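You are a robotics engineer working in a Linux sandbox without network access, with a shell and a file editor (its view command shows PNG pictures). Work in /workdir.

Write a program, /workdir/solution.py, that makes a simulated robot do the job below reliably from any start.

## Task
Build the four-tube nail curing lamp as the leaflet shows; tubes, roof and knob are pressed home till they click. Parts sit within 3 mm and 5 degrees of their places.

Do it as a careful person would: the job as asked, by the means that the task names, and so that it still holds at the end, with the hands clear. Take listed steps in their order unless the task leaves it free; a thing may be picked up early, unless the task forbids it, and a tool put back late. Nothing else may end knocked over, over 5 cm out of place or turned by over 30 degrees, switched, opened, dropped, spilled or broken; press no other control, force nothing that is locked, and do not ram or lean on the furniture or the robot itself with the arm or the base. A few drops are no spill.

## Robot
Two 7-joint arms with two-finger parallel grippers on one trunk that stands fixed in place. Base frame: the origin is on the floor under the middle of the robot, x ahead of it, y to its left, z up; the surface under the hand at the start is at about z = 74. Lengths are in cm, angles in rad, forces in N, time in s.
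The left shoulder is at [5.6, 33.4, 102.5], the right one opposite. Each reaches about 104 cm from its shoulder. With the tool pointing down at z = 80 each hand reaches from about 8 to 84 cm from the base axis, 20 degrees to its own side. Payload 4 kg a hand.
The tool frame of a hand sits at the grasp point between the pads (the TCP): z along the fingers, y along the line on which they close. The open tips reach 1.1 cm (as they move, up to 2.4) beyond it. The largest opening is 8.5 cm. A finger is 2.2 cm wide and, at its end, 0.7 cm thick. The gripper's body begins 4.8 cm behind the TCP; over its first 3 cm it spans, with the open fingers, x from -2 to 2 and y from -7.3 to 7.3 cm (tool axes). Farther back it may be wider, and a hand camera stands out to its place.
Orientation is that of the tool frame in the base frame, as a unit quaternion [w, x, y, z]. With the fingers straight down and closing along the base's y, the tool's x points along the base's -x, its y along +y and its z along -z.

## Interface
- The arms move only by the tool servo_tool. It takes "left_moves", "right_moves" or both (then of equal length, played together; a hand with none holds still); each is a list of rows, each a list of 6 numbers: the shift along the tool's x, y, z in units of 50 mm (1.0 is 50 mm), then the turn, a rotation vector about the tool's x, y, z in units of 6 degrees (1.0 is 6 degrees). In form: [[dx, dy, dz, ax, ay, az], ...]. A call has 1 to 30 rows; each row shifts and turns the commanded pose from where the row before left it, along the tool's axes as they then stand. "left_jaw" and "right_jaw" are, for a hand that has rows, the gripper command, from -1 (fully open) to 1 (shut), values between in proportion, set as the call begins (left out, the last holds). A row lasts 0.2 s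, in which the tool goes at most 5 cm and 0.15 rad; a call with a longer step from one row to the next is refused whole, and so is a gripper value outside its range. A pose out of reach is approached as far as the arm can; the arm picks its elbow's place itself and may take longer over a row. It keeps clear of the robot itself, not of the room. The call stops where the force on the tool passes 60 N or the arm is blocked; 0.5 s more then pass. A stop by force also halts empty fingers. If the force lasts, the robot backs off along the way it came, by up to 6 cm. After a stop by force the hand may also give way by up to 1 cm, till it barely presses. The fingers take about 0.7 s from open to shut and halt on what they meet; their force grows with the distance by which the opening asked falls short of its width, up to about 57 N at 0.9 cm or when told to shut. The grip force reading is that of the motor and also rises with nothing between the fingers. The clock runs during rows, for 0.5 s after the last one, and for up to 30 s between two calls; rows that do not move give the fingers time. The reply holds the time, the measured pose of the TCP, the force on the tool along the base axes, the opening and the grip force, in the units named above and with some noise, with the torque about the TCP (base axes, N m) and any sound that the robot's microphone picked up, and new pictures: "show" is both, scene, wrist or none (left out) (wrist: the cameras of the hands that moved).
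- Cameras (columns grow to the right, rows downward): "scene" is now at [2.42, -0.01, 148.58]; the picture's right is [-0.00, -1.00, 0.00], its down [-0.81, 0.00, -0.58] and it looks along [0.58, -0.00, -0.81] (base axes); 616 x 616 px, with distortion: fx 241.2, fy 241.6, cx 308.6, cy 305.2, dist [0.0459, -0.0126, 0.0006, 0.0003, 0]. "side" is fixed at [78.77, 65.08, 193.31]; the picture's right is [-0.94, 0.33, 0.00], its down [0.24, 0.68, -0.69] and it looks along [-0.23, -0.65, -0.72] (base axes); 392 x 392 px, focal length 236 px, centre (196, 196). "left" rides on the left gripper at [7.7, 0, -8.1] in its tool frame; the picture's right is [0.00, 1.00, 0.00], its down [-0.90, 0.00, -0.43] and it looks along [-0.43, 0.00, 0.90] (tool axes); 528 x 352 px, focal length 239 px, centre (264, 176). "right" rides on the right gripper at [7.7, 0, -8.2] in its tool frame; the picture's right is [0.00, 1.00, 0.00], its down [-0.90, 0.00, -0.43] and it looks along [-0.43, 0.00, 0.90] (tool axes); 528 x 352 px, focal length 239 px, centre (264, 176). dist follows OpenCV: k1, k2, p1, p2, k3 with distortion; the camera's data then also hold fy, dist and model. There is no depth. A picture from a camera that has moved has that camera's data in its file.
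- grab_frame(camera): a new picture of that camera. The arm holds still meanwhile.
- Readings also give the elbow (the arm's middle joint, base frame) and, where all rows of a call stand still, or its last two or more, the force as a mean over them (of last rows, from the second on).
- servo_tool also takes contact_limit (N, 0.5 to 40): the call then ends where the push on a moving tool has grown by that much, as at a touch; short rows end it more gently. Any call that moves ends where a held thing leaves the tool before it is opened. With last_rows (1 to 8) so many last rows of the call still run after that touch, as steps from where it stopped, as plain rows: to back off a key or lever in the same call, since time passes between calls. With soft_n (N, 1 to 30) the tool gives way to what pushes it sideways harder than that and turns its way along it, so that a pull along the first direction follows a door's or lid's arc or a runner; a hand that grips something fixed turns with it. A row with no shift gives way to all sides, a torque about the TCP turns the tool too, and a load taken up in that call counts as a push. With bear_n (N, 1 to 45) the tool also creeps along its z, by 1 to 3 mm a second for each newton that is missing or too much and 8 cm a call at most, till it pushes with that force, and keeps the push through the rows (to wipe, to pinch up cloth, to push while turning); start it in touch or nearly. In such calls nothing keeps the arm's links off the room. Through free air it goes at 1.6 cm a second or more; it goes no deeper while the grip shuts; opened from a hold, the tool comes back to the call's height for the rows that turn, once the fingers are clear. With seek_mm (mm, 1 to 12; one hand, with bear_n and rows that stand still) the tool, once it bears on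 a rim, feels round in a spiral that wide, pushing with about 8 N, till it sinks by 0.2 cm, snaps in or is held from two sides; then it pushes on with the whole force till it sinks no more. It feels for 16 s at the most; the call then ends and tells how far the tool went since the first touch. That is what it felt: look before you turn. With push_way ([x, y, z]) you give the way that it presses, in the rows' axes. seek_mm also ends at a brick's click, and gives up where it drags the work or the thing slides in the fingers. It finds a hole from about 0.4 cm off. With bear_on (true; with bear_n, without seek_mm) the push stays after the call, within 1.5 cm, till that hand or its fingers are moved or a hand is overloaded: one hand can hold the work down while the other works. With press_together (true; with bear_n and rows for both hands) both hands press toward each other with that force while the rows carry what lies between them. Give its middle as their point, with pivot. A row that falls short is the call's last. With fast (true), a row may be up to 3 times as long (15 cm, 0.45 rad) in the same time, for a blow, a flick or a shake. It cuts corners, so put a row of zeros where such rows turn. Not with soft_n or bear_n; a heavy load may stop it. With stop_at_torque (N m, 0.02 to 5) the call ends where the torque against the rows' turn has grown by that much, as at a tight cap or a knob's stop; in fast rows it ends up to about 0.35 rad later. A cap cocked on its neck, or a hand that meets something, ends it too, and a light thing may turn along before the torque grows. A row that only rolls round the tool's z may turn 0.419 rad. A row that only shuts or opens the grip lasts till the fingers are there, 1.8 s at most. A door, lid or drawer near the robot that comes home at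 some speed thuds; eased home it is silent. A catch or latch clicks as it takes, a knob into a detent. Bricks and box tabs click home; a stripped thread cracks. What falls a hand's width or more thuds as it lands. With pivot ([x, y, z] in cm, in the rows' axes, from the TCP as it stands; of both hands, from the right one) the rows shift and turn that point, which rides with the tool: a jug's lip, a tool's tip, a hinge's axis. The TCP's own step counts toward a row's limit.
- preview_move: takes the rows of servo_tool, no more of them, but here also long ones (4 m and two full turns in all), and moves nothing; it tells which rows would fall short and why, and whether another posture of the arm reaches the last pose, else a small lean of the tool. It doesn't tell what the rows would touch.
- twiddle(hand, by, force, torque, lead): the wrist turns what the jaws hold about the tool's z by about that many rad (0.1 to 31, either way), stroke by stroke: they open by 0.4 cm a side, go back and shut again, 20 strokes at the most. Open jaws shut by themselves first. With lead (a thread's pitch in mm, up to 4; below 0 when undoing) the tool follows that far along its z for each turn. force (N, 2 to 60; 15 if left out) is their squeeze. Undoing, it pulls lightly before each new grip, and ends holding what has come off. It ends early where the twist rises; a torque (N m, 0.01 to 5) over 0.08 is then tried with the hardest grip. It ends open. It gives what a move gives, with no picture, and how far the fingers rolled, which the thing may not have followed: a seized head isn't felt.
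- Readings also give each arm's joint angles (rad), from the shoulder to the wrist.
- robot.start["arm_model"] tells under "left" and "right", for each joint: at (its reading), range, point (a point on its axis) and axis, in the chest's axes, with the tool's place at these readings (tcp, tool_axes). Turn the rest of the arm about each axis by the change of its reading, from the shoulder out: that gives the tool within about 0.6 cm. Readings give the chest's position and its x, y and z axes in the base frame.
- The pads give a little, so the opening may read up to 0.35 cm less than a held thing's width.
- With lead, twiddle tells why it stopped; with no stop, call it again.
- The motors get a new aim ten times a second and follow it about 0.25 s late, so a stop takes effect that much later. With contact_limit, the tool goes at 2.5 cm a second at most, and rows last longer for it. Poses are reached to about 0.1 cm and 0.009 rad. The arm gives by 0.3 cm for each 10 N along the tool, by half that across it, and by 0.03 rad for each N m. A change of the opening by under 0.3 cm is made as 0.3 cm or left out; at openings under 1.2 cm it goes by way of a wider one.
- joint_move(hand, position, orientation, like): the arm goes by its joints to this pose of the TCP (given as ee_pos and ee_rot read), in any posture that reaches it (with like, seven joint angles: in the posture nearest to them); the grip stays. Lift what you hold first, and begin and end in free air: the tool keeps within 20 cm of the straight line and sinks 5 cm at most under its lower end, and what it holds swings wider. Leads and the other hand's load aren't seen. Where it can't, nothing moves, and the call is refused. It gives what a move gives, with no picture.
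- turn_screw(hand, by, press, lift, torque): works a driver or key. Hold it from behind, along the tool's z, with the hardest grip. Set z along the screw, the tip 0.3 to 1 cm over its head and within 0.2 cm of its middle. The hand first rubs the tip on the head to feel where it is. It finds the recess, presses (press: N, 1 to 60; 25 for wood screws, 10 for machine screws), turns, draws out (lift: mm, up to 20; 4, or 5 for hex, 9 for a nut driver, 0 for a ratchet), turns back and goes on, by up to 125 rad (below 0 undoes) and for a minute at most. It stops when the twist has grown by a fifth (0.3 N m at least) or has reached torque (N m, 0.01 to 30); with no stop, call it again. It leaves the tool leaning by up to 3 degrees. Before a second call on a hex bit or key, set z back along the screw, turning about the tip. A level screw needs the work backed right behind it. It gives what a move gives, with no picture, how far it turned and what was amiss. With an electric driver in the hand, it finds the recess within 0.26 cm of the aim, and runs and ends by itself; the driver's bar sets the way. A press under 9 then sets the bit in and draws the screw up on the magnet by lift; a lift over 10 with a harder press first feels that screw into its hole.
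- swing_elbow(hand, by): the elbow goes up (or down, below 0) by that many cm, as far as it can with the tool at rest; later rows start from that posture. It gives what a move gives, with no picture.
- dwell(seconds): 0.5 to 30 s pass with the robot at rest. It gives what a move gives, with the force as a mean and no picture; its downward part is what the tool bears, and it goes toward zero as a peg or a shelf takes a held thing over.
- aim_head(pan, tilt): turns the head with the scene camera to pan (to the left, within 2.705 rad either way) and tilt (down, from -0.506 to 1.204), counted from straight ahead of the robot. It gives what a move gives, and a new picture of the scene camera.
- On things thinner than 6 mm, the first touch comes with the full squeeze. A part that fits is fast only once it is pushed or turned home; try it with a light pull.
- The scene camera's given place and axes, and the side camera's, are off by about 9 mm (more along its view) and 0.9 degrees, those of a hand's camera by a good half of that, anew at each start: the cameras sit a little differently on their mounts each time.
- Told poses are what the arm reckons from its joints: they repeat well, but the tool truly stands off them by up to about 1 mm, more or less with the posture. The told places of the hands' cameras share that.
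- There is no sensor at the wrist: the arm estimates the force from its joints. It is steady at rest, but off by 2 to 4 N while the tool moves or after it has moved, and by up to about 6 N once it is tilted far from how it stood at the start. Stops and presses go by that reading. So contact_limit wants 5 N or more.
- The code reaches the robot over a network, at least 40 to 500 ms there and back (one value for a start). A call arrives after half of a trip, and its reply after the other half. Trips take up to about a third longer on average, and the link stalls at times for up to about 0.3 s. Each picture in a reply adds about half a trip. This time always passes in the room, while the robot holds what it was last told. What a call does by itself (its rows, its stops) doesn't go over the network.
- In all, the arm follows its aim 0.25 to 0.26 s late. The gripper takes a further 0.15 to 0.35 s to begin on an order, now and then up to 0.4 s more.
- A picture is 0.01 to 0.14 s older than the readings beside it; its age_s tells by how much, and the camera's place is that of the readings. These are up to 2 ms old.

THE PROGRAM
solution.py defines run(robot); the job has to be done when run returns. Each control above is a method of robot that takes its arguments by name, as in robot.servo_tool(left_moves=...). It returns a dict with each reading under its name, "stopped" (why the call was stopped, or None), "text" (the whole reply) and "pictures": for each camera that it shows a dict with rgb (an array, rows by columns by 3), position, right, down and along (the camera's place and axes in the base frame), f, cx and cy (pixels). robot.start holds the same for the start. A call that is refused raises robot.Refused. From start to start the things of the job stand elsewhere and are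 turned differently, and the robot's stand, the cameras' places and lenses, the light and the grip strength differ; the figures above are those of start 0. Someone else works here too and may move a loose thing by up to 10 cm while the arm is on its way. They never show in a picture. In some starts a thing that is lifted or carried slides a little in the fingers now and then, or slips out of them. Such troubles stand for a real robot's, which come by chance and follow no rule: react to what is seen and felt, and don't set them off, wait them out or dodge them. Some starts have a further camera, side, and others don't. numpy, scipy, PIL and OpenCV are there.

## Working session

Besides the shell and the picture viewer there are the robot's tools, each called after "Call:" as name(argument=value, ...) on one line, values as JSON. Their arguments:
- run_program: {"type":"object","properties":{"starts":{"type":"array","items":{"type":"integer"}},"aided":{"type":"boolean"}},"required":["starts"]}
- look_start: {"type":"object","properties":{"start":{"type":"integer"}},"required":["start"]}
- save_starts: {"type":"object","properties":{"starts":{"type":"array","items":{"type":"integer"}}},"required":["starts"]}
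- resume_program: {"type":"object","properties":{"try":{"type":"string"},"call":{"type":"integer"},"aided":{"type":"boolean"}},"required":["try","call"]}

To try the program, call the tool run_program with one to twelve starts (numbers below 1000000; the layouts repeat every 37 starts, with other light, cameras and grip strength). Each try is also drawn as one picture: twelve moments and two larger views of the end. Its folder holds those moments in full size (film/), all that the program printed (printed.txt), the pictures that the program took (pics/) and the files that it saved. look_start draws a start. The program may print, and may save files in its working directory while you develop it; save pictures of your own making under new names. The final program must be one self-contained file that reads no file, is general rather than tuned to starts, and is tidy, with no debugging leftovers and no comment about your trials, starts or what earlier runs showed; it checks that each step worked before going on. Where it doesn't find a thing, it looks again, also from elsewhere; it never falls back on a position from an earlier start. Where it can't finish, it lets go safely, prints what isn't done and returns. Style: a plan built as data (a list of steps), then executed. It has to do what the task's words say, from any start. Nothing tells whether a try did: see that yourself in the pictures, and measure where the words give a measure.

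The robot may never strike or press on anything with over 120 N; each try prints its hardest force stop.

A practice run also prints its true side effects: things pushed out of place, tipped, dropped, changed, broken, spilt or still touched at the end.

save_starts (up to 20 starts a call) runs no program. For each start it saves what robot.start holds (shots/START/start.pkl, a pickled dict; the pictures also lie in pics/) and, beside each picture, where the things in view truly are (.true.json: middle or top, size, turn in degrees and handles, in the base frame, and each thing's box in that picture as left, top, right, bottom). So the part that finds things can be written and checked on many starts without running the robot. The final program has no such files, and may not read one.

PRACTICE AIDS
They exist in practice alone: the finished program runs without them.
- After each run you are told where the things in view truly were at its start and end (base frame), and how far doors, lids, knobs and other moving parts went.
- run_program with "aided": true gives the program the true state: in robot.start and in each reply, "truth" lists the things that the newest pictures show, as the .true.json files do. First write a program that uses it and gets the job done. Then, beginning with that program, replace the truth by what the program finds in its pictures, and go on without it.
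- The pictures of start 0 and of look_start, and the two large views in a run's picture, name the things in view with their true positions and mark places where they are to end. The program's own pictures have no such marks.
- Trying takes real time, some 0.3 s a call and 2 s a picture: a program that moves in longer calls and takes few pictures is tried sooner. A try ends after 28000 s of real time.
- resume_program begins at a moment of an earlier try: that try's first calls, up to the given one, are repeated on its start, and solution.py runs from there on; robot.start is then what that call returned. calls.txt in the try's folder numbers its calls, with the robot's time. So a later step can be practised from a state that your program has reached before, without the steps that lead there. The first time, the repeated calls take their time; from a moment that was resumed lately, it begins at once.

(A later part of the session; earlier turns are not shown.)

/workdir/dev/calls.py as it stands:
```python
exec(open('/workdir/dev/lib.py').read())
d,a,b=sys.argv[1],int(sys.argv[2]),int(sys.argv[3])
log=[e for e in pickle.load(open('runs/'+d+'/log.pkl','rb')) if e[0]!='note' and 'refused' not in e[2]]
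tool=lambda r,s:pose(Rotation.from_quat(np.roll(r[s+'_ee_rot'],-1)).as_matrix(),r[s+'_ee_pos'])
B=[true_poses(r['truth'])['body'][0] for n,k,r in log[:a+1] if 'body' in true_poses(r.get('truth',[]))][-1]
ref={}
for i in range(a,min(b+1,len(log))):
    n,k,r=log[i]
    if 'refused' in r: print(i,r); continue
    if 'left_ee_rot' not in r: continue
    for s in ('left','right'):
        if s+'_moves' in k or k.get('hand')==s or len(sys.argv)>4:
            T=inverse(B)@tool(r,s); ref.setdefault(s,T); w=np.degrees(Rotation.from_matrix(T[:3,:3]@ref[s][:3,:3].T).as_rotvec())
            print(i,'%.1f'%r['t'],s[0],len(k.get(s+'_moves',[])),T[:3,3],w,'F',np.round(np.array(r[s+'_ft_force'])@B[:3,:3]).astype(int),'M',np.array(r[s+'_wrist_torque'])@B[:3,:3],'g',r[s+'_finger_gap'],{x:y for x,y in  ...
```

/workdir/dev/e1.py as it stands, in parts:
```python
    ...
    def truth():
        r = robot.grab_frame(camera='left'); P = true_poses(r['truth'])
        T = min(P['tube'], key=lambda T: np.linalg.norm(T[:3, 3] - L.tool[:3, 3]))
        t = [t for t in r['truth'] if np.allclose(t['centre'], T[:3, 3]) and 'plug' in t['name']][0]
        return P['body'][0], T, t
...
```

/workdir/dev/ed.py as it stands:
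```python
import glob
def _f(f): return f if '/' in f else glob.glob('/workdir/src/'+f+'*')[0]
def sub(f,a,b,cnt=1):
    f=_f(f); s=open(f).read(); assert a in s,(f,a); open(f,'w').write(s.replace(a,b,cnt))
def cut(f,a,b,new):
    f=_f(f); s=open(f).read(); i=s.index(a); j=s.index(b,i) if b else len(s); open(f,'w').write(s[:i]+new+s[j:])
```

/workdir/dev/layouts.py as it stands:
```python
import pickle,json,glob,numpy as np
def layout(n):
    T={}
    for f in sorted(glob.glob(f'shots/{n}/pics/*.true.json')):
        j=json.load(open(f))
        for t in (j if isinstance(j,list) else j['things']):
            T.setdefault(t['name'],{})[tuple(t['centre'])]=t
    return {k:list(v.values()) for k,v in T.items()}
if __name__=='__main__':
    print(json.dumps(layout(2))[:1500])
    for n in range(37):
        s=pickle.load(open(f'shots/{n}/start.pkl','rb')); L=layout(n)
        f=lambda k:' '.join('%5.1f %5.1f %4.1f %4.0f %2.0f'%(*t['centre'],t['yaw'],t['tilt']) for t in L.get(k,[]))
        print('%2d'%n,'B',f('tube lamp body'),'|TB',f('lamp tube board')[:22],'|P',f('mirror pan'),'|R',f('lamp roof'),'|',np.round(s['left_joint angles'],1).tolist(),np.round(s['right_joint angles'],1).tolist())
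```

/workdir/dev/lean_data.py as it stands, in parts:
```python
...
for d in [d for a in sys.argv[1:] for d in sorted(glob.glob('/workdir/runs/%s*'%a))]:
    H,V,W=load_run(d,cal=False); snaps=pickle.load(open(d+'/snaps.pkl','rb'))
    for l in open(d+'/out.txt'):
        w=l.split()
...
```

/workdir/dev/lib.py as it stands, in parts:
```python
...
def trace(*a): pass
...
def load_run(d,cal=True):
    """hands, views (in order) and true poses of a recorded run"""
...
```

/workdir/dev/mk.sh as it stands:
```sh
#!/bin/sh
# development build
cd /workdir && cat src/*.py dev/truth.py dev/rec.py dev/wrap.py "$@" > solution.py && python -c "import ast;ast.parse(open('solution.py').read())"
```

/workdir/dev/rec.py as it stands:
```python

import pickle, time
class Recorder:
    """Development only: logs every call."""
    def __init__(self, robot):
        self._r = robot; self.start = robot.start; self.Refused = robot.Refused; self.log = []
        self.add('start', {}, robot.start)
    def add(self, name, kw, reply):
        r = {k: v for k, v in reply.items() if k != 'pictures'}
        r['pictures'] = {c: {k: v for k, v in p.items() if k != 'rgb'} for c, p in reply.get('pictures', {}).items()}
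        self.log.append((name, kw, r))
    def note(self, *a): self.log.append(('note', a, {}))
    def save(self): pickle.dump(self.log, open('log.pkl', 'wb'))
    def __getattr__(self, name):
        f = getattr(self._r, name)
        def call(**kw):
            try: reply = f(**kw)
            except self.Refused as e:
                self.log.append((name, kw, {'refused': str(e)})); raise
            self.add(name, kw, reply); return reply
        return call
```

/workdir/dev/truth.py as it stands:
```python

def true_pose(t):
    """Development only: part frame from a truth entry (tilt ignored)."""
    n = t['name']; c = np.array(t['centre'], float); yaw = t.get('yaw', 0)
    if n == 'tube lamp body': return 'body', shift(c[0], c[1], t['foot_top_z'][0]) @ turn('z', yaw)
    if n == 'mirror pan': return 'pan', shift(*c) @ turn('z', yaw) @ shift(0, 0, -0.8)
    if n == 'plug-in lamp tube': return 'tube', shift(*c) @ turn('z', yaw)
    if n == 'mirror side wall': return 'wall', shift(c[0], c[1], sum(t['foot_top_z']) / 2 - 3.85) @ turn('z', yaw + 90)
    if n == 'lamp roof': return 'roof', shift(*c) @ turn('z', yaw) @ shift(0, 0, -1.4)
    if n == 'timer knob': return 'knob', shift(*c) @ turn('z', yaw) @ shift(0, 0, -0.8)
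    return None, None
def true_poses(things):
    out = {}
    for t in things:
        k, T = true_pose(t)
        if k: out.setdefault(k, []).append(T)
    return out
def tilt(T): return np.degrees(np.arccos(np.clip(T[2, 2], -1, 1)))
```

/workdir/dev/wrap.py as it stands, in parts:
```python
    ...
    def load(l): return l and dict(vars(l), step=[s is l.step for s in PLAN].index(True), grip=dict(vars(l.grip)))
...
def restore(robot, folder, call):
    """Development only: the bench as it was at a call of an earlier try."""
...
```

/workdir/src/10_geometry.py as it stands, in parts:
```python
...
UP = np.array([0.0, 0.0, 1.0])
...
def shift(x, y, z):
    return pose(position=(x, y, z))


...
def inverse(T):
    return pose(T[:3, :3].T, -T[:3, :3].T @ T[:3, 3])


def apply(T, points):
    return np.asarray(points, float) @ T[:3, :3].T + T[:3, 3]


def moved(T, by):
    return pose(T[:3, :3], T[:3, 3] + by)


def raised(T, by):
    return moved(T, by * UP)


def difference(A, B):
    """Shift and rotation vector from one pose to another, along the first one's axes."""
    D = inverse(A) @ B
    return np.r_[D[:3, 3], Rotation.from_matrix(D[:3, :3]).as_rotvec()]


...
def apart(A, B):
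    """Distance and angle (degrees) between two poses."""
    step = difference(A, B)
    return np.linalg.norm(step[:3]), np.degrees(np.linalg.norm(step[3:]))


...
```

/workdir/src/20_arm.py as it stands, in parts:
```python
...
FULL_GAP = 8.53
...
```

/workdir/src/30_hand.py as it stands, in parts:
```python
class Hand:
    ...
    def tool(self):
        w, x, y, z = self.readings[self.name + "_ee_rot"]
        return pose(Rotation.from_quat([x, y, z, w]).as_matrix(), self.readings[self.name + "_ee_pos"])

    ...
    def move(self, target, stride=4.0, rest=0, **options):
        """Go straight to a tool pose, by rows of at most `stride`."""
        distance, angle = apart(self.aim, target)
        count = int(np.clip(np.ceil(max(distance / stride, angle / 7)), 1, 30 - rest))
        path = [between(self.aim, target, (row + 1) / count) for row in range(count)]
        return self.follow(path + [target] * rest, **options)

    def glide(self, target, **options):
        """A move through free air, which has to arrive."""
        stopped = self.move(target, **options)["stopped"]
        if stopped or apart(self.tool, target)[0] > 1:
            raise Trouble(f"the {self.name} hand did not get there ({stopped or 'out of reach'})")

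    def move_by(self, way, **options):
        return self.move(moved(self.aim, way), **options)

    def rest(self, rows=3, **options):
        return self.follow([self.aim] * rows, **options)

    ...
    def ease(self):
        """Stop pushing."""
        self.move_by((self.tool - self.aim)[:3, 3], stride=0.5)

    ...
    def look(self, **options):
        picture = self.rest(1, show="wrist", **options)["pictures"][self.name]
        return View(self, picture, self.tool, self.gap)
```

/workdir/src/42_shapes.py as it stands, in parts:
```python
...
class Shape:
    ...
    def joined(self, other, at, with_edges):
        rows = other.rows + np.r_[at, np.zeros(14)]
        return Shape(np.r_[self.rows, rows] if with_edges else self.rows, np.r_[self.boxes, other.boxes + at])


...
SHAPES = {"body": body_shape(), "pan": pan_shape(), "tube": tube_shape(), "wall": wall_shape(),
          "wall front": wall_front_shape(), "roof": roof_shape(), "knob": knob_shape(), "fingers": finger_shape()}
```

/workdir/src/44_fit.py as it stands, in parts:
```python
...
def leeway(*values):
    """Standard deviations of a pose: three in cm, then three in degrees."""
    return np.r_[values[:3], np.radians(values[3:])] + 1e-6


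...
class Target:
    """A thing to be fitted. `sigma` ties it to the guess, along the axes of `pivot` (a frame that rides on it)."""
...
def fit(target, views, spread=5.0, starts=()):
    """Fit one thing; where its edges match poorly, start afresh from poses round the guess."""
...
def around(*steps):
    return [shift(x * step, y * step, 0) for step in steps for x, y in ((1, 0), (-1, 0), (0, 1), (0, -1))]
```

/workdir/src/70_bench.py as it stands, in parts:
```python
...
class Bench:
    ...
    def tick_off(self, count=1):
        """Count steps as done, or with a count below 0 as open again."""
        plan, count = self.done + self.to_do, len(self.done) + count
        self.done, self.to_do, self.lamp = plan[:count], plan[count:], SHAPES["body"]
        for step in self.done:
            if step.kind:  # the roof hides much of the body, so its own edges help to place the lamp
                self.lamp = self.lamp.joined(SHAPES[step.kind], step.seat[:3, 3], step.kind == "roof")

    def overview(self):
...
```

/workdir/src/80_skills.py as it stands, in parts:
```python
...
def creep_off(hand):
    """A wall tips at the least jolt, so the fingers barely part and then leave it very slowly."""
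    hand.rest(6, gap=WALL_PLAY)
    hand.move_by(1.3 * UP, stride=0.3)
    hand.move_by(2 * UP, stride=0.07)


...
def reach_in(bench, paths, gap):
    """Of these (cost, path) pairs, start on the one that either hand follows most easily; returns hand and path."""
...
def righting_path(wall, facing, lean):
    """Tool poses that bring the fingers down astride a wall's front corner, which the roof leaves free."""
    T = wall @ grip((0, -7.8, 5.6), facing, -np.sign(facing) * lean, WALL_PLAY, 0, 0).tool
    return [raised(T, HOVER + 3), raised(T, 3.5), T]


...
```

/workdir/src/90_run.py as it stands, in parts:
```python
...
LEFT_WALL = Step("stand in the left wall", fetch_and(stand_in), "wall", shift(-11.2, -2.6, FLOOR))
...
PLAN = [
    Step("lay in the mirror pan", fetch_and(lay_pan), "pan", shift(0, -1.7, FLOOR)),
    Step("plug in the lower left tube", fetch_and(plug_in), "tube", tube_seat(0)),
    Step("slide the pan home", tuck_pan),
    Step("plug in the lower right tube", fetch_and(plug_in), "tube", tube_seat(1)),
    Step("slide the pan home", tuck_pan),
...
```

```bash
cd /workdir; cat > dev/creeps.py <<'E'
exec(open('/workdir/dev/lib.py').read())
rows=[]
for d in [d for a in sys.argv[1:] for d in sorted(glob.glob('/workdir/runs/%s*'%a))]:
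    log=[e for e in pickle.load(open(d+'/log.pkl','rb')) if e[0]!='note' and 'refused' not in e[2]]
    B=None
    for i,(n,k,r) in enumerate(log):
        P=true_poses(r.get('truth',[])); B=P['body'][0] if 'body' in P else B
        for s in ('left','right'):
            j=k.get(s+'_jaw')
            if j is not None and 0.3<(1-j)/2*FULL_GAP<1.3 and B is not None:
                x=apply(inverse(B),log[i+2][2][s+'_ee_pos']); res=None
                for m in range(i+3,min(i+40,len(log))):
                    for t in log[m][2].get('truth',[]):
                        c=apply(inverse(B),t['centre'])
                        if 'wall' in t['name'] and abs(c[0]-x[0])<1.5 and abs(c[1]+2.6)<1.5 and res is None and log[m][2].get('pictures'): res=(min(t['tilt']%90,90-t['tilt']%90),round(c[0]-np.sign(c[0])*11.2,2))
                    if res: break
                rows.append((log[i+1][2][s+'_finger_gap'],round((1-j)/2*FULL_GAP,2),d[-11:],i,'corner' if x[1]<-7 else 'middle','off %.2f'%(x[0]-np.sign(x[0])*11.2),res))
for r in sorted(rows): print(*r[:6],r[6] and '%d %.2f'%r[6], '<<<' if r[6] and r[6][0]>3 else '')
E
python dev/creeps.py 030 031 032 033 034 036
```

```text
0.48 0.58 030_start62 20 corner off -0.15 None 
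0.48 0.58 030_start62 52 corner off -0.09 None 
0.48 0.58 030_start62 116 corner off -0.16 None 
0.48 0.58 030_start62 212 corner off -0.19 None 
0.48 0.58 031_start62 10 corner off -0.15 None 
0.48 0.58 031_start62 201 corner off -0.05 None 
0.48 0.58 031_start62 244 corner off -0.09 2 -0.15 
0.48 0.58 032_start62 10 corner off -0.13 None 
0.48 0.58 032_start62 121 corner off -0.18 None 
0.48 0.58 032_start62 354 corner off 0.00 None 
0.48 0.58 034_start41 489 corner off -0.07 0 0.05 
0.48 0.58 034_start51 486 corner off 0.12 0 0.04 
0.48 0.58 36_start186 269 middle off 0.03 0 0.04 
0.48 0.58 36_start186 418 corner off 0.05 6 -0.30 <<<
0.51 0.58 034_start86 482 corner off -0.08 0 -0.06 
0.52 0.58 36_start186 402 corner off 0.21 0 -0.01 
0.53 0.58 030_start62 84 corner off -0.16 None 
0.53 0.58 030_start62 105 corner off -0.13 None 
0.53 0.58 030_start62 201 corner off -0.16 None 
0.53 0.58 031_start62 137 corner off -0.14 None 
0.53 0.58 031_start62 169 corner off -0.16 None 
0.53 0.58 031_start62 180 corner off -0.10 None 
0.53 0.58 031_start62 233 corner off -0.15 2 -0.15 
0.53 0.58 032_start62 108 corner off -0.16 None 
0.53 0.58 032_start62 134 corner off -0.19 None 
0.53 0.58 032_start62 160 corner off -0.13 None 
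0.53 0.58 032_start62 186 corner off -0.05 None 
0.53 0.58 032_start62 238 corner off -0.04 None 
0.53 0.58 032_start62 277 corner off 0.05 None 
0.53 0.58 032_start62 342 corner off -0.03 None 
0.53 0.58 033_start62 24 corner off -0.12 0 -0.05 
0.53 0.58 034_start99 378 middle off -0.05 6 0.26 <<<
0.53 0.58 034_start99 600 corner off -0.11 0 -0.03 
0.55 0.58 034_start99 408 middle off 0.00 0 -0.03 
0.56 0.58 034_start51 374 corner off -0.02 0 0.05 
0.56 0.58 034_start51 502 corner off 0.06 0 0.09 
0.56 0.58 36_start186 301 middle off -0.04 0 -0.05 
0.56 0.58 36_start186 321 corner off 0.45 4 0.24 <<<
0.57 0.58 031_start62 41 corner off -0.20 None 
0.57 0.58 031_start62 52 corner off -0.14 None 
0.57 0.58 031_start62 84 corner off -0.18 None 
0.57 0.58 031_start62 212 corner off -0.09 None 
0.57 0.58 031_start62 265 corner off -0.14 2 -0.15 
0.57 0.58 032_start62 17 corner off -0.18 None 
0.57 0.58 032_start62 394 corner off -0.02 0 -0.00 
0.57 0.58 032_start62 406 corner off 0.17 0 -0.00 
0.57 0.58 032_start62 420 corner off 0.15 0 -0.00 
0.57 0.58 034_start86 364 corner off -0.15 6 -0.36 <<<
0.59 0.58 034_start41 273 middle off 0.12 0 0.04 
0.59 0.58 034_start41 305 middle off 0.02 0 0.05 
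0.59 0.58 034_start41 358 corner off -0.02 0 0.04 
0.59 0.58 034_start41 473 corner off -0.05 0 -0.06 
0.59 0.58 034_start86 269 middle off -0.05 0 -0.06 
0.59 0.58 034_start86 301 middle off -0.14 0 -0.05 
0.59 0.58 034_start86 347 corner off -0.06 0 -0.05 
0.59 0.58 034_start86 498 corner off -0.13 0 -0.05 
0.6 0.58 034_start99 329 middle off 0.01 0 -0.05 
0.61 0.58 030_start62 137 corner off -0.14 None 
0.61 0.58 030_start62 169 corner off -0.16 None 
0.61 0.58 030_start62 180 corner off -0.15 None 
0.61 0.58 030_start62 265 corner off -0.05 0 -0.05 
0.61 0.58 031_start62 20 corner off -0.17 None 
0.61 0.58 032_start62 30 corner off -0.24 None 
0.61 0.58 032_start62 42 corner off -0.23 None 
0.61 0.58 032_start62 56 corner off -0.28 None 
0.61 0.58 032_start62 69 corner off -0.10 None 
0.61 0.58 032_start62 82 corner off -0.02 None 
0.61 0.58 032_start62 94 corner off -0.03 None 
0.61 0.58 032_start62 173 corner off -0.09 None 
0.61 0.58 032_start62 212 corner off -0.14 None 
0.61 0.58 032_start62 225 corner off -0.16 None 
0.61 0.58 032_start62 290 corner off 0.13 None 
0.61 0.58 032_start62 302 corner off 0.20 None 
0.61 0.58 032_start62 368 corner off -0.05 None 
0.61 0.58 032_start62 381 corner off 0.01 None 
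0.61 0.58 033_start62 55 corner off -0.19 0 -0.03 
0.61 0.58 034_start51 276 middle off -0.02 0 0.05 
0.63 0.58 030_start62 10 corner off -0.11 None 
0.63 0.58 030_start62 41 corner off -0.17 None 
0.63 0.58 030_start62 73 corner off -0.05 None 
0.63 0.58 030_start62 148 corner off -0.14 None 
0.63 0.58 030_start62 233 corner off -0.13 0 -0.05 
0.63 0.58 031_start62 73 corner off -0.18 None 
0.63 0.58 031_start62 105 corner off -0.17 None 
0.63 0.58 031_start62 148 corner off -0.12 None 
0.63 0.58 032_start62 146 corner off -0.27 None 
0.63 0.58 032_start62 198 corner off -0.02 None 
0.63 0.58 032_start62 250 corner off -0.08 None 
0.63 0.58 032_start62 316 corner off 0.02 None 
0.64 0.58 034_start51 311 middle off -0.05 0 -0.02 
0.64 0.58 034_start51 358 corner off -0.08 0 -0.02 
0.64 0.58 36_start186 428 corner off 0.02 0 0.10 
0.65 0.58 034_start86 374 corner off -0.15 0 -0.06 
0.65 0.58 034_start99 454 corner off -0.11 2 -0.13 
0.65 0.58 034_start99 470 corner off -0.10 0 -0.05 
0.65 0.58 034_start99 584 corner off -0.14 0 -0.05 
0.67 0.58 030_start62 244 corner off -0.10 0 -0.05 
0.67 0.58 031_start62 116 corner off -0.22 None 
0.67 0.58 032_start62 264 corner off 0.04 None 
0.67 0.58 032_start62 329 corner off -0.03 None 
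2.75 0.58 030_start62 254 corner off -0.05 0 -0.05 
2.75 0.58 031_start62 30 corner off -0.19 None 
2.75 0.58 031_start62 158 corner off -0.16 None 
2.75 0.58 031_start62 222 corner off -0.06 None 
2.75 0.58 031_start62 254 corner off -0.18 2 -0.15 
2.79 0.58 030_start62 30 corner off -0.16 None 
2.79 0.58 030_start62 62 corner off -0.08 None 
2.79 0.58 030_start62 126 corner off -0.16 None 
2.79 0.58 030_start62 158 corner off -0.16 None 
2.79 0.58 030_start62 222 corner off -0.13 None 
2.79 0.58 031_start62 94 corner off -0.17 None 
2.83 0.58 030_start62 94 corner off -0.13 None 
2.83 0.58 030_start62 190 corner off -0.15 None 
2.83 0.58 031_start62 62 corner off -0.16 None 
2.83 0.58 031_start62 126 corner off -0.14 None 
2.83 0.58 031_start62 190 corner off -0.09 None 
```

```bash
cd /workdir; cat > dev/body_data.py <<'E'
exec(open('/workdir/dev/lib.py').read())
data=[]
for d in [d for a in sys.argv[1:] for d in sorted(glob.glob('/workdir/runs/%s*'%a))]:
    H,V,W=load_run(d,cal=False); snaps=pickle.load(open(d+'/snaps.pkl','rb')); seen=set()
    lines=open(d+'/out.txt').read().splitlines()
    for j,l in enumerate(lines):
        w=l.split()
        if w[2:4]==['kept','body']:
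            c=int(w[0]); vs=[v for v in V if c-3<v.call<=c][-2:]; things=[t for v in vs for t in v.things]; P=true_poses(things)
            if 'body' not in P or c in seen: continue
            seen.add(c); B=P['body'][0]; inplace=[]
            for s in PLAN:
                if s.kind and any(np.linalg.norm((B@s.seat)[:3,3]-T[:3,3])<0.6 for v in V if v.call<=c and v.call>c-40 for T in v.truth.get(s.kind,[])): inplace.append(PLAN.index(s))
            state,done,hs=snaps[c]; screens=[]
            for (aim,m,tm,bal,load),name in zip(hs,('right','left')):
                if load: screens=[([v for v in vs if v.hand.name==name][0].tool@load['held'],SHAPES[PLAN[load['step']].kind].boxes)]; inplace=[i for i in inplace if i!=load['step']]
            last=max(inplace,default=-1); 
            if last<1: continue
            data.append(dict(run=d[-10:],call=c,views=vs,true=B,prior=state['body'],done=last+1,screens=screens,level=state['level']))
print(len(data)); pickle.dump(data,open('/workdir/dev/body.pkl','wb'))
E
python dev/body_data.py 028_start44 028_start62 034 036
cat > dev/t_body.py <<'E'
exec(open('/workdir/dev/lib.py').read())
D=pickle.load(open('/workdir/dev/body.pkl','rb')); D=[e for e in D if e['done']>=8]
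kinds=sys.argv[1].split(',')
def lamp(done):
    L=SHAPES['body']
    for s in PLAN[:done]:
        if s.kind: L=L.joined(SHAPES[s.kind],s.seat[:3,3],s.kind in kinds)
    return L
Ls={}; R=[]
for e in D[::2] if len(sys.argv)>2 else D:
    L=Ls.setdefault(e['done'],None) or lamp(e['done']); Ls[e['done']]=L
    B=raised(e['true'],e['level']-e['true'][2,3]); t=Target(L,B,leeway(0.3,0.3,0.04,0.03,0.03,1),e['screens'])
    good=fit(t,e['views'],2.5); er=difference(B,good.pose); wrong=-1
    for s in around(0.5):
        f=fit(replace(t,guess=B@s),e['views'],2.5)
        if apart(f.pose,good.pose)[0]>0.25: wrong=max(wrong,f.support-good.support)
    R.append((wrong,er[0],er[1],good.support,len(e['views']),e['done'],e['run'],e['call']))
A=np.array([r[:5] for r in R]); print(kinds,len(R),'err mean',A[:,1:3].mean(0),'sd',A[:,1:3].std(0),'max',np.abs(A[:,1:3]).max(0),'support min %.2f mean %.2f'%(A[:,3].min(),A[:,3].mean()))
for r in sorted(R)[::-1][:6]: print('   %.2f %.2f %.2f %.2f'%r[:4],*r[4:])
E
(python dev/t_body.py roof > /tmp/a.txt &  python dev/t_body.py roof,tube > /tmp/b.txt; wait); cat /tmp/a.txt /tmp/b.txt
```

```text
Traceback (most recent call last):
  File "/workdir/dev/body_data.py", line 16, in <module>
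    if load: screens=[([v for v in vs if v.hand.name==name][0].tool@load['held'],SHAPES[PLAN[load['step']].kind].boxes)]; inplace=[i for i in inplace if i!=load['step']]
                                                                                 ~~~~~~^^^^^^^^^^^^^^^^^^^^^^^^^
KeyError: None
Traceback (most recent call last):
  File "/workdir/dev/t_body.py", line 2, in <module>
    D=pickle.load(open('/workdir/dev/body.pkl','rb')); D=[e for e in D if e['done']>=8]
                  ~~~~^^^^^^^^^^^^^^^^^^^^^^^^^^^^^^
FileNotFoundError: [Errno 2] No such file or directory: '/workdir/dev/body.pkl'
Traceback (most recent call last):
  File "/workdir/dev/t_body.py", line 2, in <module>
    D=pickle.load(open('/workdir/dev/body.pkl','rb')); D=[e for e in D if e['done']>=8]
                  ~~~~^^^^^^^^^^^^^^^^^^^^^^^^^^^^^^
FileNotFoundError: [Errno 2] No such file or directory: '/workdir/dev/body.pkl'
```

```bash
cd /workdir; python - <<'E'
exec(open('/workdir/dev/ed.py').read())
cut('/workdir/dev/body_data.py','                if load: screens','            last=max','''                if load:
                    T=[v for v in vs if v.hand.name==name][0].tool@load['held']; kind={1.4:'roof',7.0:'roof',2.2:'knob',3.2:'tube'}.get(load['grip']['width'],'wall' if load['grip']['opening']==2.2 else 'pan')
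                    screens=[(T,SHAPES[kind].boxes)]
''')
E
python dev/body_data.py 028_start44 028_start62 034 036; (python dev/t_body.py roof > /tmp/a.txt &  python dev/t_body.py roof,tube > /tmp/b.txt; wait); cat /tmp/a.txt /tmp/b.txt
```

```text
202
['roof'] 160 err mean [-0.01 -0.04] sd [ 0.05  0.05] max [ 0.14  0.14] support min 0.51 mean 0.75
   0.12 0.06 -0.12 0.67 2 9 34_start99 336
   0.11 0.02 -0.03 0.54 2 10 34_start86 323
   0.10 0.09 -0.02 0.51 2 10 34_start41 327
   0.09 -0.00 -0.10 0.62 2 10 6_start186 347
   0.08 0.00 -0.12 0.63 1 10 6_start186 317
   0.06 -0.03 0.07 0.63 1 10 34_start86 360
['roof', 'tube'] 160 err mean [-0.01 -0.05] sd [ 0.05  0.05] max [ 0.17  0.15] support min 0.66 mean 0.78
   -0.00 -0.01 -0.11 0.75 2 10 34_start99 430
   -0.02 0.01 -0.10 0.78 2 10 34_start99 421
   -0.03 -0.02 0.01 0.77 2 10 34_start51 324
   -0.03 -0.05 0.03 0.80 2 10 34_start86 314
   -0.03 -0.01 -0.09 0.78 2 10 34_start51 350
   -0.04 0.01 -0.07 0.70 2 10 34_start41 385
```

```bash
cd /workdir; grep -h " pull " runs/02[4-9]*/out.txt runs/03*/out.txt | cut -c1-140; grep -h "press .*True" runs/02[78]*/out.txt runs/03*/out.txt | awk '{print $4,$5,$6,$7,$8}' | tr -d '[]' | awk '{printf "%s,%s,%s  ", $2,$3,$4}' | cut -c1-1800; echo
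sed -i "s/D=\[e for e in D if e\['done'\]>=8\]/D=[e for e in D if e['done']<8]/" dev/t_body.py;  (python dev/t_body.py roof > /tmp/a.txt &  python dev/t_body.py roof,tube > /tmp/b.txt; wait); cat /tmp/a.txt /tmp/b.txt
python - <<'E'
exec(open('/workdir/dev/ed.py').read())
sub('70','''            if step.kind:  # the roof hides much of the body, so its own edges help to place the lamp
                self.lamp = self.lamp.joined(SHAPES[step.kind], step.seat[:3, 3], step.kind == "roof")
''','''            if step.kind:  # parts that sit fast serve as landmarks; the others only hide what is behind them
                self.lamp = self.lamp.joined(SHAPES[step.kind], step.seat[:3, 3], step.kind in ("tube", "roof"))
''')
E
cat > dev/e_gap.py <<'E'

def experiment(robot):
    global WALL_PLAY
    b = restore(robot, '036_start186', 308); b.tick_off(0)
    def truth(hand):
        hand.look(); th = hand.readings['truth']; B = true_poses(th).get('body', [b.body])[0]
        for t in th:
            c = apply(inverse(B), t['centre'])
            if 'wall' in t['name'] and c[0] < -5: return '%5.2f %5.2f z%.2f t%d' % (c[0] + 11.2, c[1] + 2.6, c[2], min(t['tilt'] % 90, 90 - t['tilt'] % 90))
    wall = b.body @ shift(-0.02, 0.1, 0) @ LEFT_WALL.seat
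    hand, path = reach_in(b, [(0, righting_path(wall, -90, 0))], gap=3)
    X = b.body[:3, 0]; n = 0
    for rep in range(2):
        for play in (0.6, 0.72, 0.84, 1.0):
            for off in (-0.17, 0, 0.17):
                for mode in ('grip', 'tip'):
                    WALL_PLAY = play; n += 1
                    down = moved(path[2], off * X + (7.8 * b.body[:3, 1] if mode == 'grip' else 0))
                    hand.glide(raised(down, 3.5), gap=3, rest=1); hand.glide(down, stride=0.8)
                    if mode == 'grip':
                        hand.move(moved(down, -0.6 * off * X)); hand.rest(1, gap=0); hand.ease()
                    else:
                        way = (-1) ** (n // 2 + rep); hand.move(moved(down, X * (way * 1.8 - off)), stride=0.3); hand.move(down, stride=0.6, rest=2)
                    creep_off(hand); g = hand.gap
                    hand.move_by(6 * UP, stride=2); hand.rest(1, gap=FULL_GAP)
                    trace('RES', play, off, mode, g, truth(hand))
E
sh dev/mk.sh dev/e_gap.py
```

```text
-0.02,0.08,0.15  0.11,-0.09,0.20  0.15,0.00,0.16  -0.01,0.01,-0.04  0.01,0.13,-0.02  0.15,0.15,0.20  0.12,-0.05,0.17  0.21,-0.06,0.19  -0.05,-0.01,-0.04  -0.01,0.01,0.11  0.04,0.04,0.19  0.10,0.08,0.14  0.18,0.00,0.12  -0.05,0.06,-0.01  -0.03,0.02,0.08  0.03,-0.04,0.15  0.32,0.04,0.14  0.18,0.10,0.19  0.17,0.13,0.10  -0.04,-0.03,-0.04  0.02,0.05,0.10  -0.30,0.27,0.20  0.30,0.25,0.17  -0.13,0.09,0.26  0.61,0.28,0.26  0.01,0.11,0.13  0.09,-0.03,0.06  0.36,-0.08,0.14  -0.01,0.05,-0.02  0.02,0.08,0.05  -0.09,0.04,0.27  0.40,0.48,0.29  -0.26,0.36,0.35  0.26,0.20,0.22  0.04,-0.01,-0.07  0.06,0.16,-0.04  -0.12,0.14,0.11  -0.01,-0.00,0.07  -0.02,-0.03,0.10  0.02,-0.09,0.09  -0.08,-0.03,-0.01  0.05,0.02,0.02  0.49,0.16,0.20  0.22,0.48,0.17  0.21,0.08,0.17  -0.01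,-0.02,-0.03  -0.04,0.01,0.08  -0.32,0.27,0.17  0.34,0.26,0.18  -0.14,0.12,0.29  -0.12,0.38,0.34  -0.02,-0.04,-0.02  -0.00,0.05,0.04  -0.13,0.11,0.07  0.00,-0.02,0.07  -0.05,0.00,0.11  0.02,-0.06,0.11  -0.01,-0.00,-0.01  -0.05,0.03,0.00  0.02,0.17,0.16  -0.43,0.24,0.07  0.08,-0.07,0.18  -0.02,0.03,-0.03  -0.02,0.02,0.09  0.05,0.11,0.21  0.17,0.14,0.12  0.11,0.08,0.12  0.04,0.01,-0.04  -0.01,0.24,-0.08  -0.05,0.07,0.13  0.04,-0.06,0.10  -0.00,0.00,0.07  0.06,0.01,0.06  -0.04,-0.05,0.05  -0.07,0.23,0.04  0.02,0.16,0.06  0.20,-0.01,0.21  0.11,-0.01,0.11  -0.02,-0.02,-0.01  -0.40,0.42,0.12  0.34,0.21,0.17  -0.19,0.18,0.18  -0.09,0.20,0.14  -0.01,0.02,-0.02  -0.03,0.09,0.04  0.07,0.28,0.18  0.11,0.16,0.16  0.09,0.05,0.14  -0.28,0.06,-0.04  0.03,-0.15,0.09  

['roof'] 42 err mean [ 0.01  0.02] sd [ 0.04  0.07] max [ 0.09  0.14] support min 0.63 mean 0.75
   -0.03 -0.05 0.07 0.73 2 4 28_start44 146
   -0.05 -0.03 -0.04 0.66 2 2 6_start186 119
   -0.08 0.04 0.03 0.75 2 6 34_start86 195
   -0.09 -0.07 0.14 0.75 2 6 34_start51 200
   -0.09 -0.04 -0.04 0.65 2 2 28_start62 146
   -0.10 -0.00 0.11 0.76 2 2 34_start41 94
['roof', 'tube'] 42 err mean [ 0.00 -0.01] sd [ 0.04  0.06] max [ 0.09  0.15] support min 0.63 mean 0.75
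   -0.09 -0.04 0.06 0.71 2 4 34_start51 148
   -0.10 0.02 -0.03 0.78 2 6 28_start62 220
   -0.10 -0.03 0.07 0.63 2 6 28_start44 225
   -0.10 -0.00 0.00 0.74 2 6 28_start44 198
   -0.10 -0.01 0.03 0.74 2 2 34_start41 94
   -0.11 0.01 0.06 0.77 2 2 6_start186 93
```

Call:
resume_program(try="036_start186", call=308, aided=true)

```text
start 186: the program ran to its end; ended at 1300 s after 298 calls; force stops 0; side effects: none; picture: runs/037_start186/film.png
truly, at the start (base frame, cm): tube lamp body middle [60.0, 7.0, 79.1], turned -90.0 degrees; mirror pan middle [50.8, -22.5, 76.3], turned 79.0 degrees; mirror side wall middle [71.0, 41.0, 78.6], turned -90.0 degrees; mirror side wall middle [76.0, 41.0, 78.6], turned -90.0 degrees; plug-in lamp tube middle [58.7, 47.0, 75.8], turned -90.0 degrees; plug-in lamp tube middle [58.7, 41.5, 75.8], turned -90.0 degrees; plug-in lamp tube middle [58.7, 36.0, 75.8], turned -90.0 degrees; plug-in lamp tube middle [58.7, 30.5, 75.8], turned -90.0 degrees; lamp roof middle [78.0, -28.8, 75.8], turned 4.0 degrees; timer knob middle [73.5, 27.5, 75.6], turned -90.0 degrees; lamp tube board middle [63.5, 36.5, 75.2], turned -90.0 degrees
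truly, at the end (base frame, cm): tube lamp body middle [59.6, 6.6, 79.1], turned -91.0 degrees; mirror pan middle [57.8, 6.6, 75.9], turned -91.0 degrees; mirror side wall middle [57.2, 17.8, 78.9], turned 179.0 degrees; mirror side wall middle [56.6, -4.5, 78.9], turned 179.0 degrees; plug-in lamp tube middle [58.1, 14.7, 79.2], turned -91.0 degrees; plug-in lamp tube middle [57.8, -1.5, 79.2], turned -91.0 degrees; plug-in lamp tube middle [58.0, 9.3, 81.2], turned -91.0 degrees; plug-in lamp tube middle [57.9, 3.9, 81.2], turned -91.0 degrees; lamp roof middle [78.0, -28.8, 75.8], turned 4.0 degrees; timer knob middle [73.5, 27.5, 75.6], turned -90.0 degrees; lamp tube board middle [63.5, 36.5, 75.2], turned -90.0 degrees; lamp cover board middle [63.7, -23.5, 74.7], turned -91.0 degrees; tube lamp leaflet middle [91.0, 4.9, 87.3], turned -91.0 degrees; purple towel middle [63.4, -51.7, 76.2], its own corners [[63.4, -44.2, 74.3], [51.9, -53.8, 74.9], [73.4, -58.3, 74.3], [60.9, -44.5, 79.7]], 29% lying open; exhaust screen middle [64.0, 26.0, 41.7], turned -90.0 degrees
EXC e Trouble(f"the {self.name} hand did not get there ({stopped or 'out of reach'})")
<run_path>.Trouble: the left hand did not get there (out of reach)
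```

```bash
cd /workdir; cat runs/037*/out.txt | cut -c10-100
```

```text
 RES 0.6 -0.17 grip 0.64 -0.06  0.00 z4.90 t0 
 RES 0.6 -0.17 tip 0.64  0.04  0.00 z4.90 t0 
 RES 0.6 0 grip 0.64  0.04  0.00 z4.90 t0 
 RES 0.6 0 tip 0.56  0.04  0.00 z4.90 t0 
 RES 0.6 0.17 grip 0.6  0.04  0.00 z4.90 t0 
 RES 0.6 0.17 tip 0.6  0.04  0.00 z4.90 t0 
 RES 0.72 -0.17 grip 0.64  0.04  0.00 z4.90 t0 
 RES 0.72 -0.17 tip 0.68 -0.16  0.00 z5.00 t2 
 RES 0.72 0 grip 0.76 -0.05 -0.10 z4.90 t0 
 RES 0.72 0 tip 0.72  0.35 -0.09 z4.90 t6 
 RES 0.72 0.17 grip 0.8  0.05 -0.20 z4.90 t0 
 RES 0.72 0.17 tip 0.64  0.35 -0.19 z4.90 t6 
 RES 0.84 -0.17 grip 0.8 -0.05 -0.10 z4.90 t0 
 RES 0.84 -0.17 tip 0.84 -0.15 -0.10 z5.00 t3 
5 RES 0.84 0 grip 0.8  0.05 -0.10 z4.90 t0 
4 RES 0.84 0 tip 0.76 -0.05 -0.10 z4.90 t0 
4 RES 0.84 0.17 grip 0.8 -0.05 -0.10 z4.90 t0 
5 RES 0.84 0.17 tip 0.76  0.15 -0.19 z5.00 t2 
5 RES 1.0 -0.17 grip 1.0  0.05 -0.20 z4.90 t0 
9 RES 1.0 -0.17 tip 0.96 -0.15 -0.10 z5.00 t2 
9 RES 1.0 0 grip 1.0  0.04  0.00 z4.90 t0 
0 RES 1.0 0 tip 1.04 -0.16  0.00 z5.00 t2 
5 RES 1.0 0.17 grip 1.0  0.05 -0.10 z4.90 t0 
5 RES 1.0 0.17 tip 1.0  0.25 -0.09 z4.90 t4 
5 RES 0.6 -0.17 grip 0.6  0.05 -0.20 z4.90 t0 
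1 RES 0.6 -0.17 tip 0.68  0.05 -0.10 z4.90 t0 
4 RES 0.6 0 grip 0.52  0.04  0.00 z4.90 t0 
8 RES 0.6 0 tip 0.52  0.04  0.00 z4.90 t0 
 (most recent call last):
olution.py", line 1989, in run
ls().get('experiment', _job)(robot)
~~~~~~~~~~~~~~~~~~~~~~~~~~~~^^^^^^^
olution.py", line 2015, in experiment
glide(raised(down, 3.5), gap=3, rest=1); hand.glide(down, stride=0.8)
                                         ~~~~~~~~~~^^^^^^^^^^^^^^^^^^
olution.py", line 298, in glide
 Trouble(f"the {self.name} hand did not get there ({stopped or 'out of reach'})")
>.Trouble: the left hand did not get there (out of reach)
```

```bash
cd /workdir; python dev/calls.py 037_start186 285 298 | cut -c1-170; python - <<'E'
import pickle
log=[e for e in pickle.load(open('/workdir/runs/037_start186/log.pkl','rb')) if e[0]!='note']
print(log[-1][2]['text'][:900]); print([e[2].get('left_joint angles') for e in log[2::40]])
E
```

```text
285 1272.4 l 1 [-11.05  -2.62  20.17] [ 0.00  0.00  0.00] F [-1  0  0] M [-0.16  0.06 -0.14] g 8.53   
286 1273.4 l 1 [-11.05  -2.62  20.16] [ 0.00  0.00  0.00] F [-1  0  0] M [-0.18  0.05 -0.15] g 8.53   
287 1275.6 l 4 [-11.13 -10.41  13.44] [-0.00  0.11  0.00] F [-1  0  0] M [-0.10  0.01  0.09] g 2.96   
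288 1277.4 l 5 [-11.19 -10.47   9.89] [-0.12  0.11  0.00] F [ 0  0  0] M [-0.04  0.09 -0.03] g 2.96   
289 1279.6 l 7 [-12.98 -10.34   9.97] [ 0.11  0.12  0.00] F [ 0  0  1] M [-0.06  0.11 -0.07] g 2.96   
290 1281.5 l 6 [-11.17 -10.39   9.92] [-0.00  0.11  0.00] F [-1 -1  1] M [-0.04 -0.00  0.09] g 2.96   
291 1284.0 l 6 [-11.18 -10.39   9.92] [-0.00  0.11  0.00] F [-1 -1  1] M [-0.05 -0.00  0.08] g 0.52   
292 1285.7 l 5 [-11.13 -10.39  11.27] [-0.00  0.11  0.00] F [-1  0 -1] M [-0.08  0.02 -0.01] g 0.52   
293 1292.3 l 29 [-11.18 -10.37  13.31] [-0.00  0.11  0.00] F [ 0 -1  0] M [ 0.06  0.06  0.06] g 0.52   
294 1293.7 l 3 [-11.21 -10.40  19.31] [ 0.11  0.12  0.00] F [-1  0  0] M [-0.04  0.05 -0.07] g 0.52   
295 1295.8 l 1 [-11.19 -10.40  19.31] [-0.00  0.11  0.00] F [-1  0  0] M [-0.05  0.05 -0.07] g 8.53   
296 1296.8 l 1 [-11.19 -10.41  19.31] [-0.00  0.11  0.00] F [-1  0  0] M [-0.05  0.03 -0.06] g 8.53   
297 1298.5 l 4 [-10.92  -2.55  13.48] [-0.34  0.11  0.00] F [-1 -1  0] M [ 0.06 -0.03 -0.05] g 3.0   
298 1300.3 l 5 [-11.00  -2.65  10.01] [-0.34  0.11  0.11] F [ 0  0  1] M [-0.04  0.20  0.07] g 3.0   
t: 1300.3
left_ee_pos: [57.14, 17.64, 84.01]
left_ee_rot: [-0.002, 0.01, 1.0, 0.001]
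left_ft_force: [-0.2, -0.4, 1.1]
left_wrist_torque: [0.2, 0.04, 0.07]
left_finger_gap: 3.0
left_gripper_force: 0.1
left_joint angles: [-0.042, 0.827, -0.599, 1.456, 0.51, 1.021, 2.485]
left_elbow: [36.69, 34.9, 131.2]
right_ee_pos: [62.21, -18.16, 99.17]
right_ee_rot: [-0.208, 0.745, -0.573, -0.273]
right_ft_force: [3.9, -0.1, 0.5]
right_wrist_torque: [-0.05, 0.09, 0.37]
right_finger_gap: 8.53
right_gripper_force: 0.1
right_joint angles: [-0.246, 0.873, -0.422, 0.983, -0.363, 1.494, -1.312]
right_elbow: [37.01, -41.38, 129.71]
left joints allow a turn about the tool's z of: [0.873, -6.283]
chest position: [-0.01, -0.01, 102.48]
chest axes: [[1.0, 0.0, 0.0], [0.0, 1.0, 0.0], [0.0, 0.0, 1.0]]
[[-0.112, 0.538, -0.681, 1.593, 0.361, 1.138, 2.508], [-0.103, 0.569, -0.674, 1.635, 0.394, 1.075, 2.477], [-0.054, 0.675, -0.59, 1.74, 0.473, 0.869, 2.416], [-0.04, 0.698, -0.583, 1.749, 0.494, 0.845, 2.393], [-0.045, 0.696, -0.586, 1.749, 0.494, 0.848, 2.395], [-0.054, 0.707, -0.634, 1.337, 0.422, 1.23, 2.56], [-0.061, 0.709, -0.651, 1.328, 0.431, 1.244, 2.553], [-0.051, 0.796, -0.613, 1.44, 0.492, 1.058, 2.501]]
```

```bash
cd /workdir && ls src dev runs | head -120 && wc -l src/* && cat dev/mk.sh && cat dev/ed.py
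```

```text
dev:
ba.py
body.pkl
body_data.py
cal_016_start111.pkl
cal_016_start114.pkl
cal_017_start118.pkl
cal_017_start125.pkl
cal_017_start133.pkl
cal_017_start134.pkl
cal_017_start141.pkl
cal_017_start145.pkl
cal_017_start147.pkl
cal_017_start21.pkl
cal_017_start31.pkl
cal_017_start9.pkl
cal_left.npy
cal_right.npy
calls.py
clean_035.py
creep.py
creeps.py
e1.py
e2.py
e_gap.py
e_knob.py
e_lean.py
e_wall.py
e_wall2.py
ed.py
explib.py
final.py
fit_body.py
fit_fingers.py
fit_parts.py
fit_parts2.py
layouts.py
leaf.py
leafplane.npy
lean.pkl
lean_data.py
lib.py
mk.sh
mont.py
mount2_left.npy
mount2_right.npy
pan.py
plan_all.py
pr.sh
rec.py
rect.py
score.py
shapefit.py
slides.py
t_body.py
t_cal.py
t_lean.py
t_lean2.py
t_map.py
t_parts.py
t_ref.py
t_wb.py
truth.py
v1.py
v2.py
v3.py
v_lean.py
walls.py
wrap.py
wy.py
x1.py
x2.py
x3.py
x4.py
x5.py
x6.py

runs:
002_start1
004_start2
005_start2
006_start2
007_start2
008_start2
009_start2
010_start2
011_start2
012_start2
013_start4
014_start4
015_start4
016_start111
016_start114
017_start118
017_start125
017_start133
017_start134
017_start141
017_start145
017_start147
017_start21
017_start31
017_start9
018_start2
019_start14
019_start2
019_start4
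019_start7
020_start4
021_start4
022_start4
023_start14
023_start4
024_start12
024_start14
024_start25
024_start4
025_start25
026_start25
027_start40
   90 src/10_geometry.py
  124 src/20_arm.py
  137 src/30_hand.py
   68 src/40_parts.py
  160 src/42_shapes.py
  196 src/44_fit.py
   96 src/46_find.py
   42 src/48_calibrate.py
  117 src/50_choose.py
  114 src/60_travel.py
  154 src/70_bench.py
  534 src/80_skills.py
   67 src/90_run.py
 1899 total
#!/bin/sh
# development build
cd /workdir && cat src/*.py dev/truth.py dev/rec.py dev/wrap.py "$@" > solution.py && python -c "import ast;ast.parse(open('solution.py').read())"
import glob
def _f(f): return f if '/' in f else glob.glob('/workdir/src/'+f+'*')[0]
def sub(f,a,b,cnt=1):
    f=_f(f); s=open(f).read(); assert a in s,(f,a); open(f,'w').write(s.replace(a,b,cnt))
def cut(f,a,b,new):
    f=_f(f); s=open(f).read(); i=s.index(a); j=s.index(b,i) if b else len(s); open(f,'w').write(s[:i]+new+s[j:])
```

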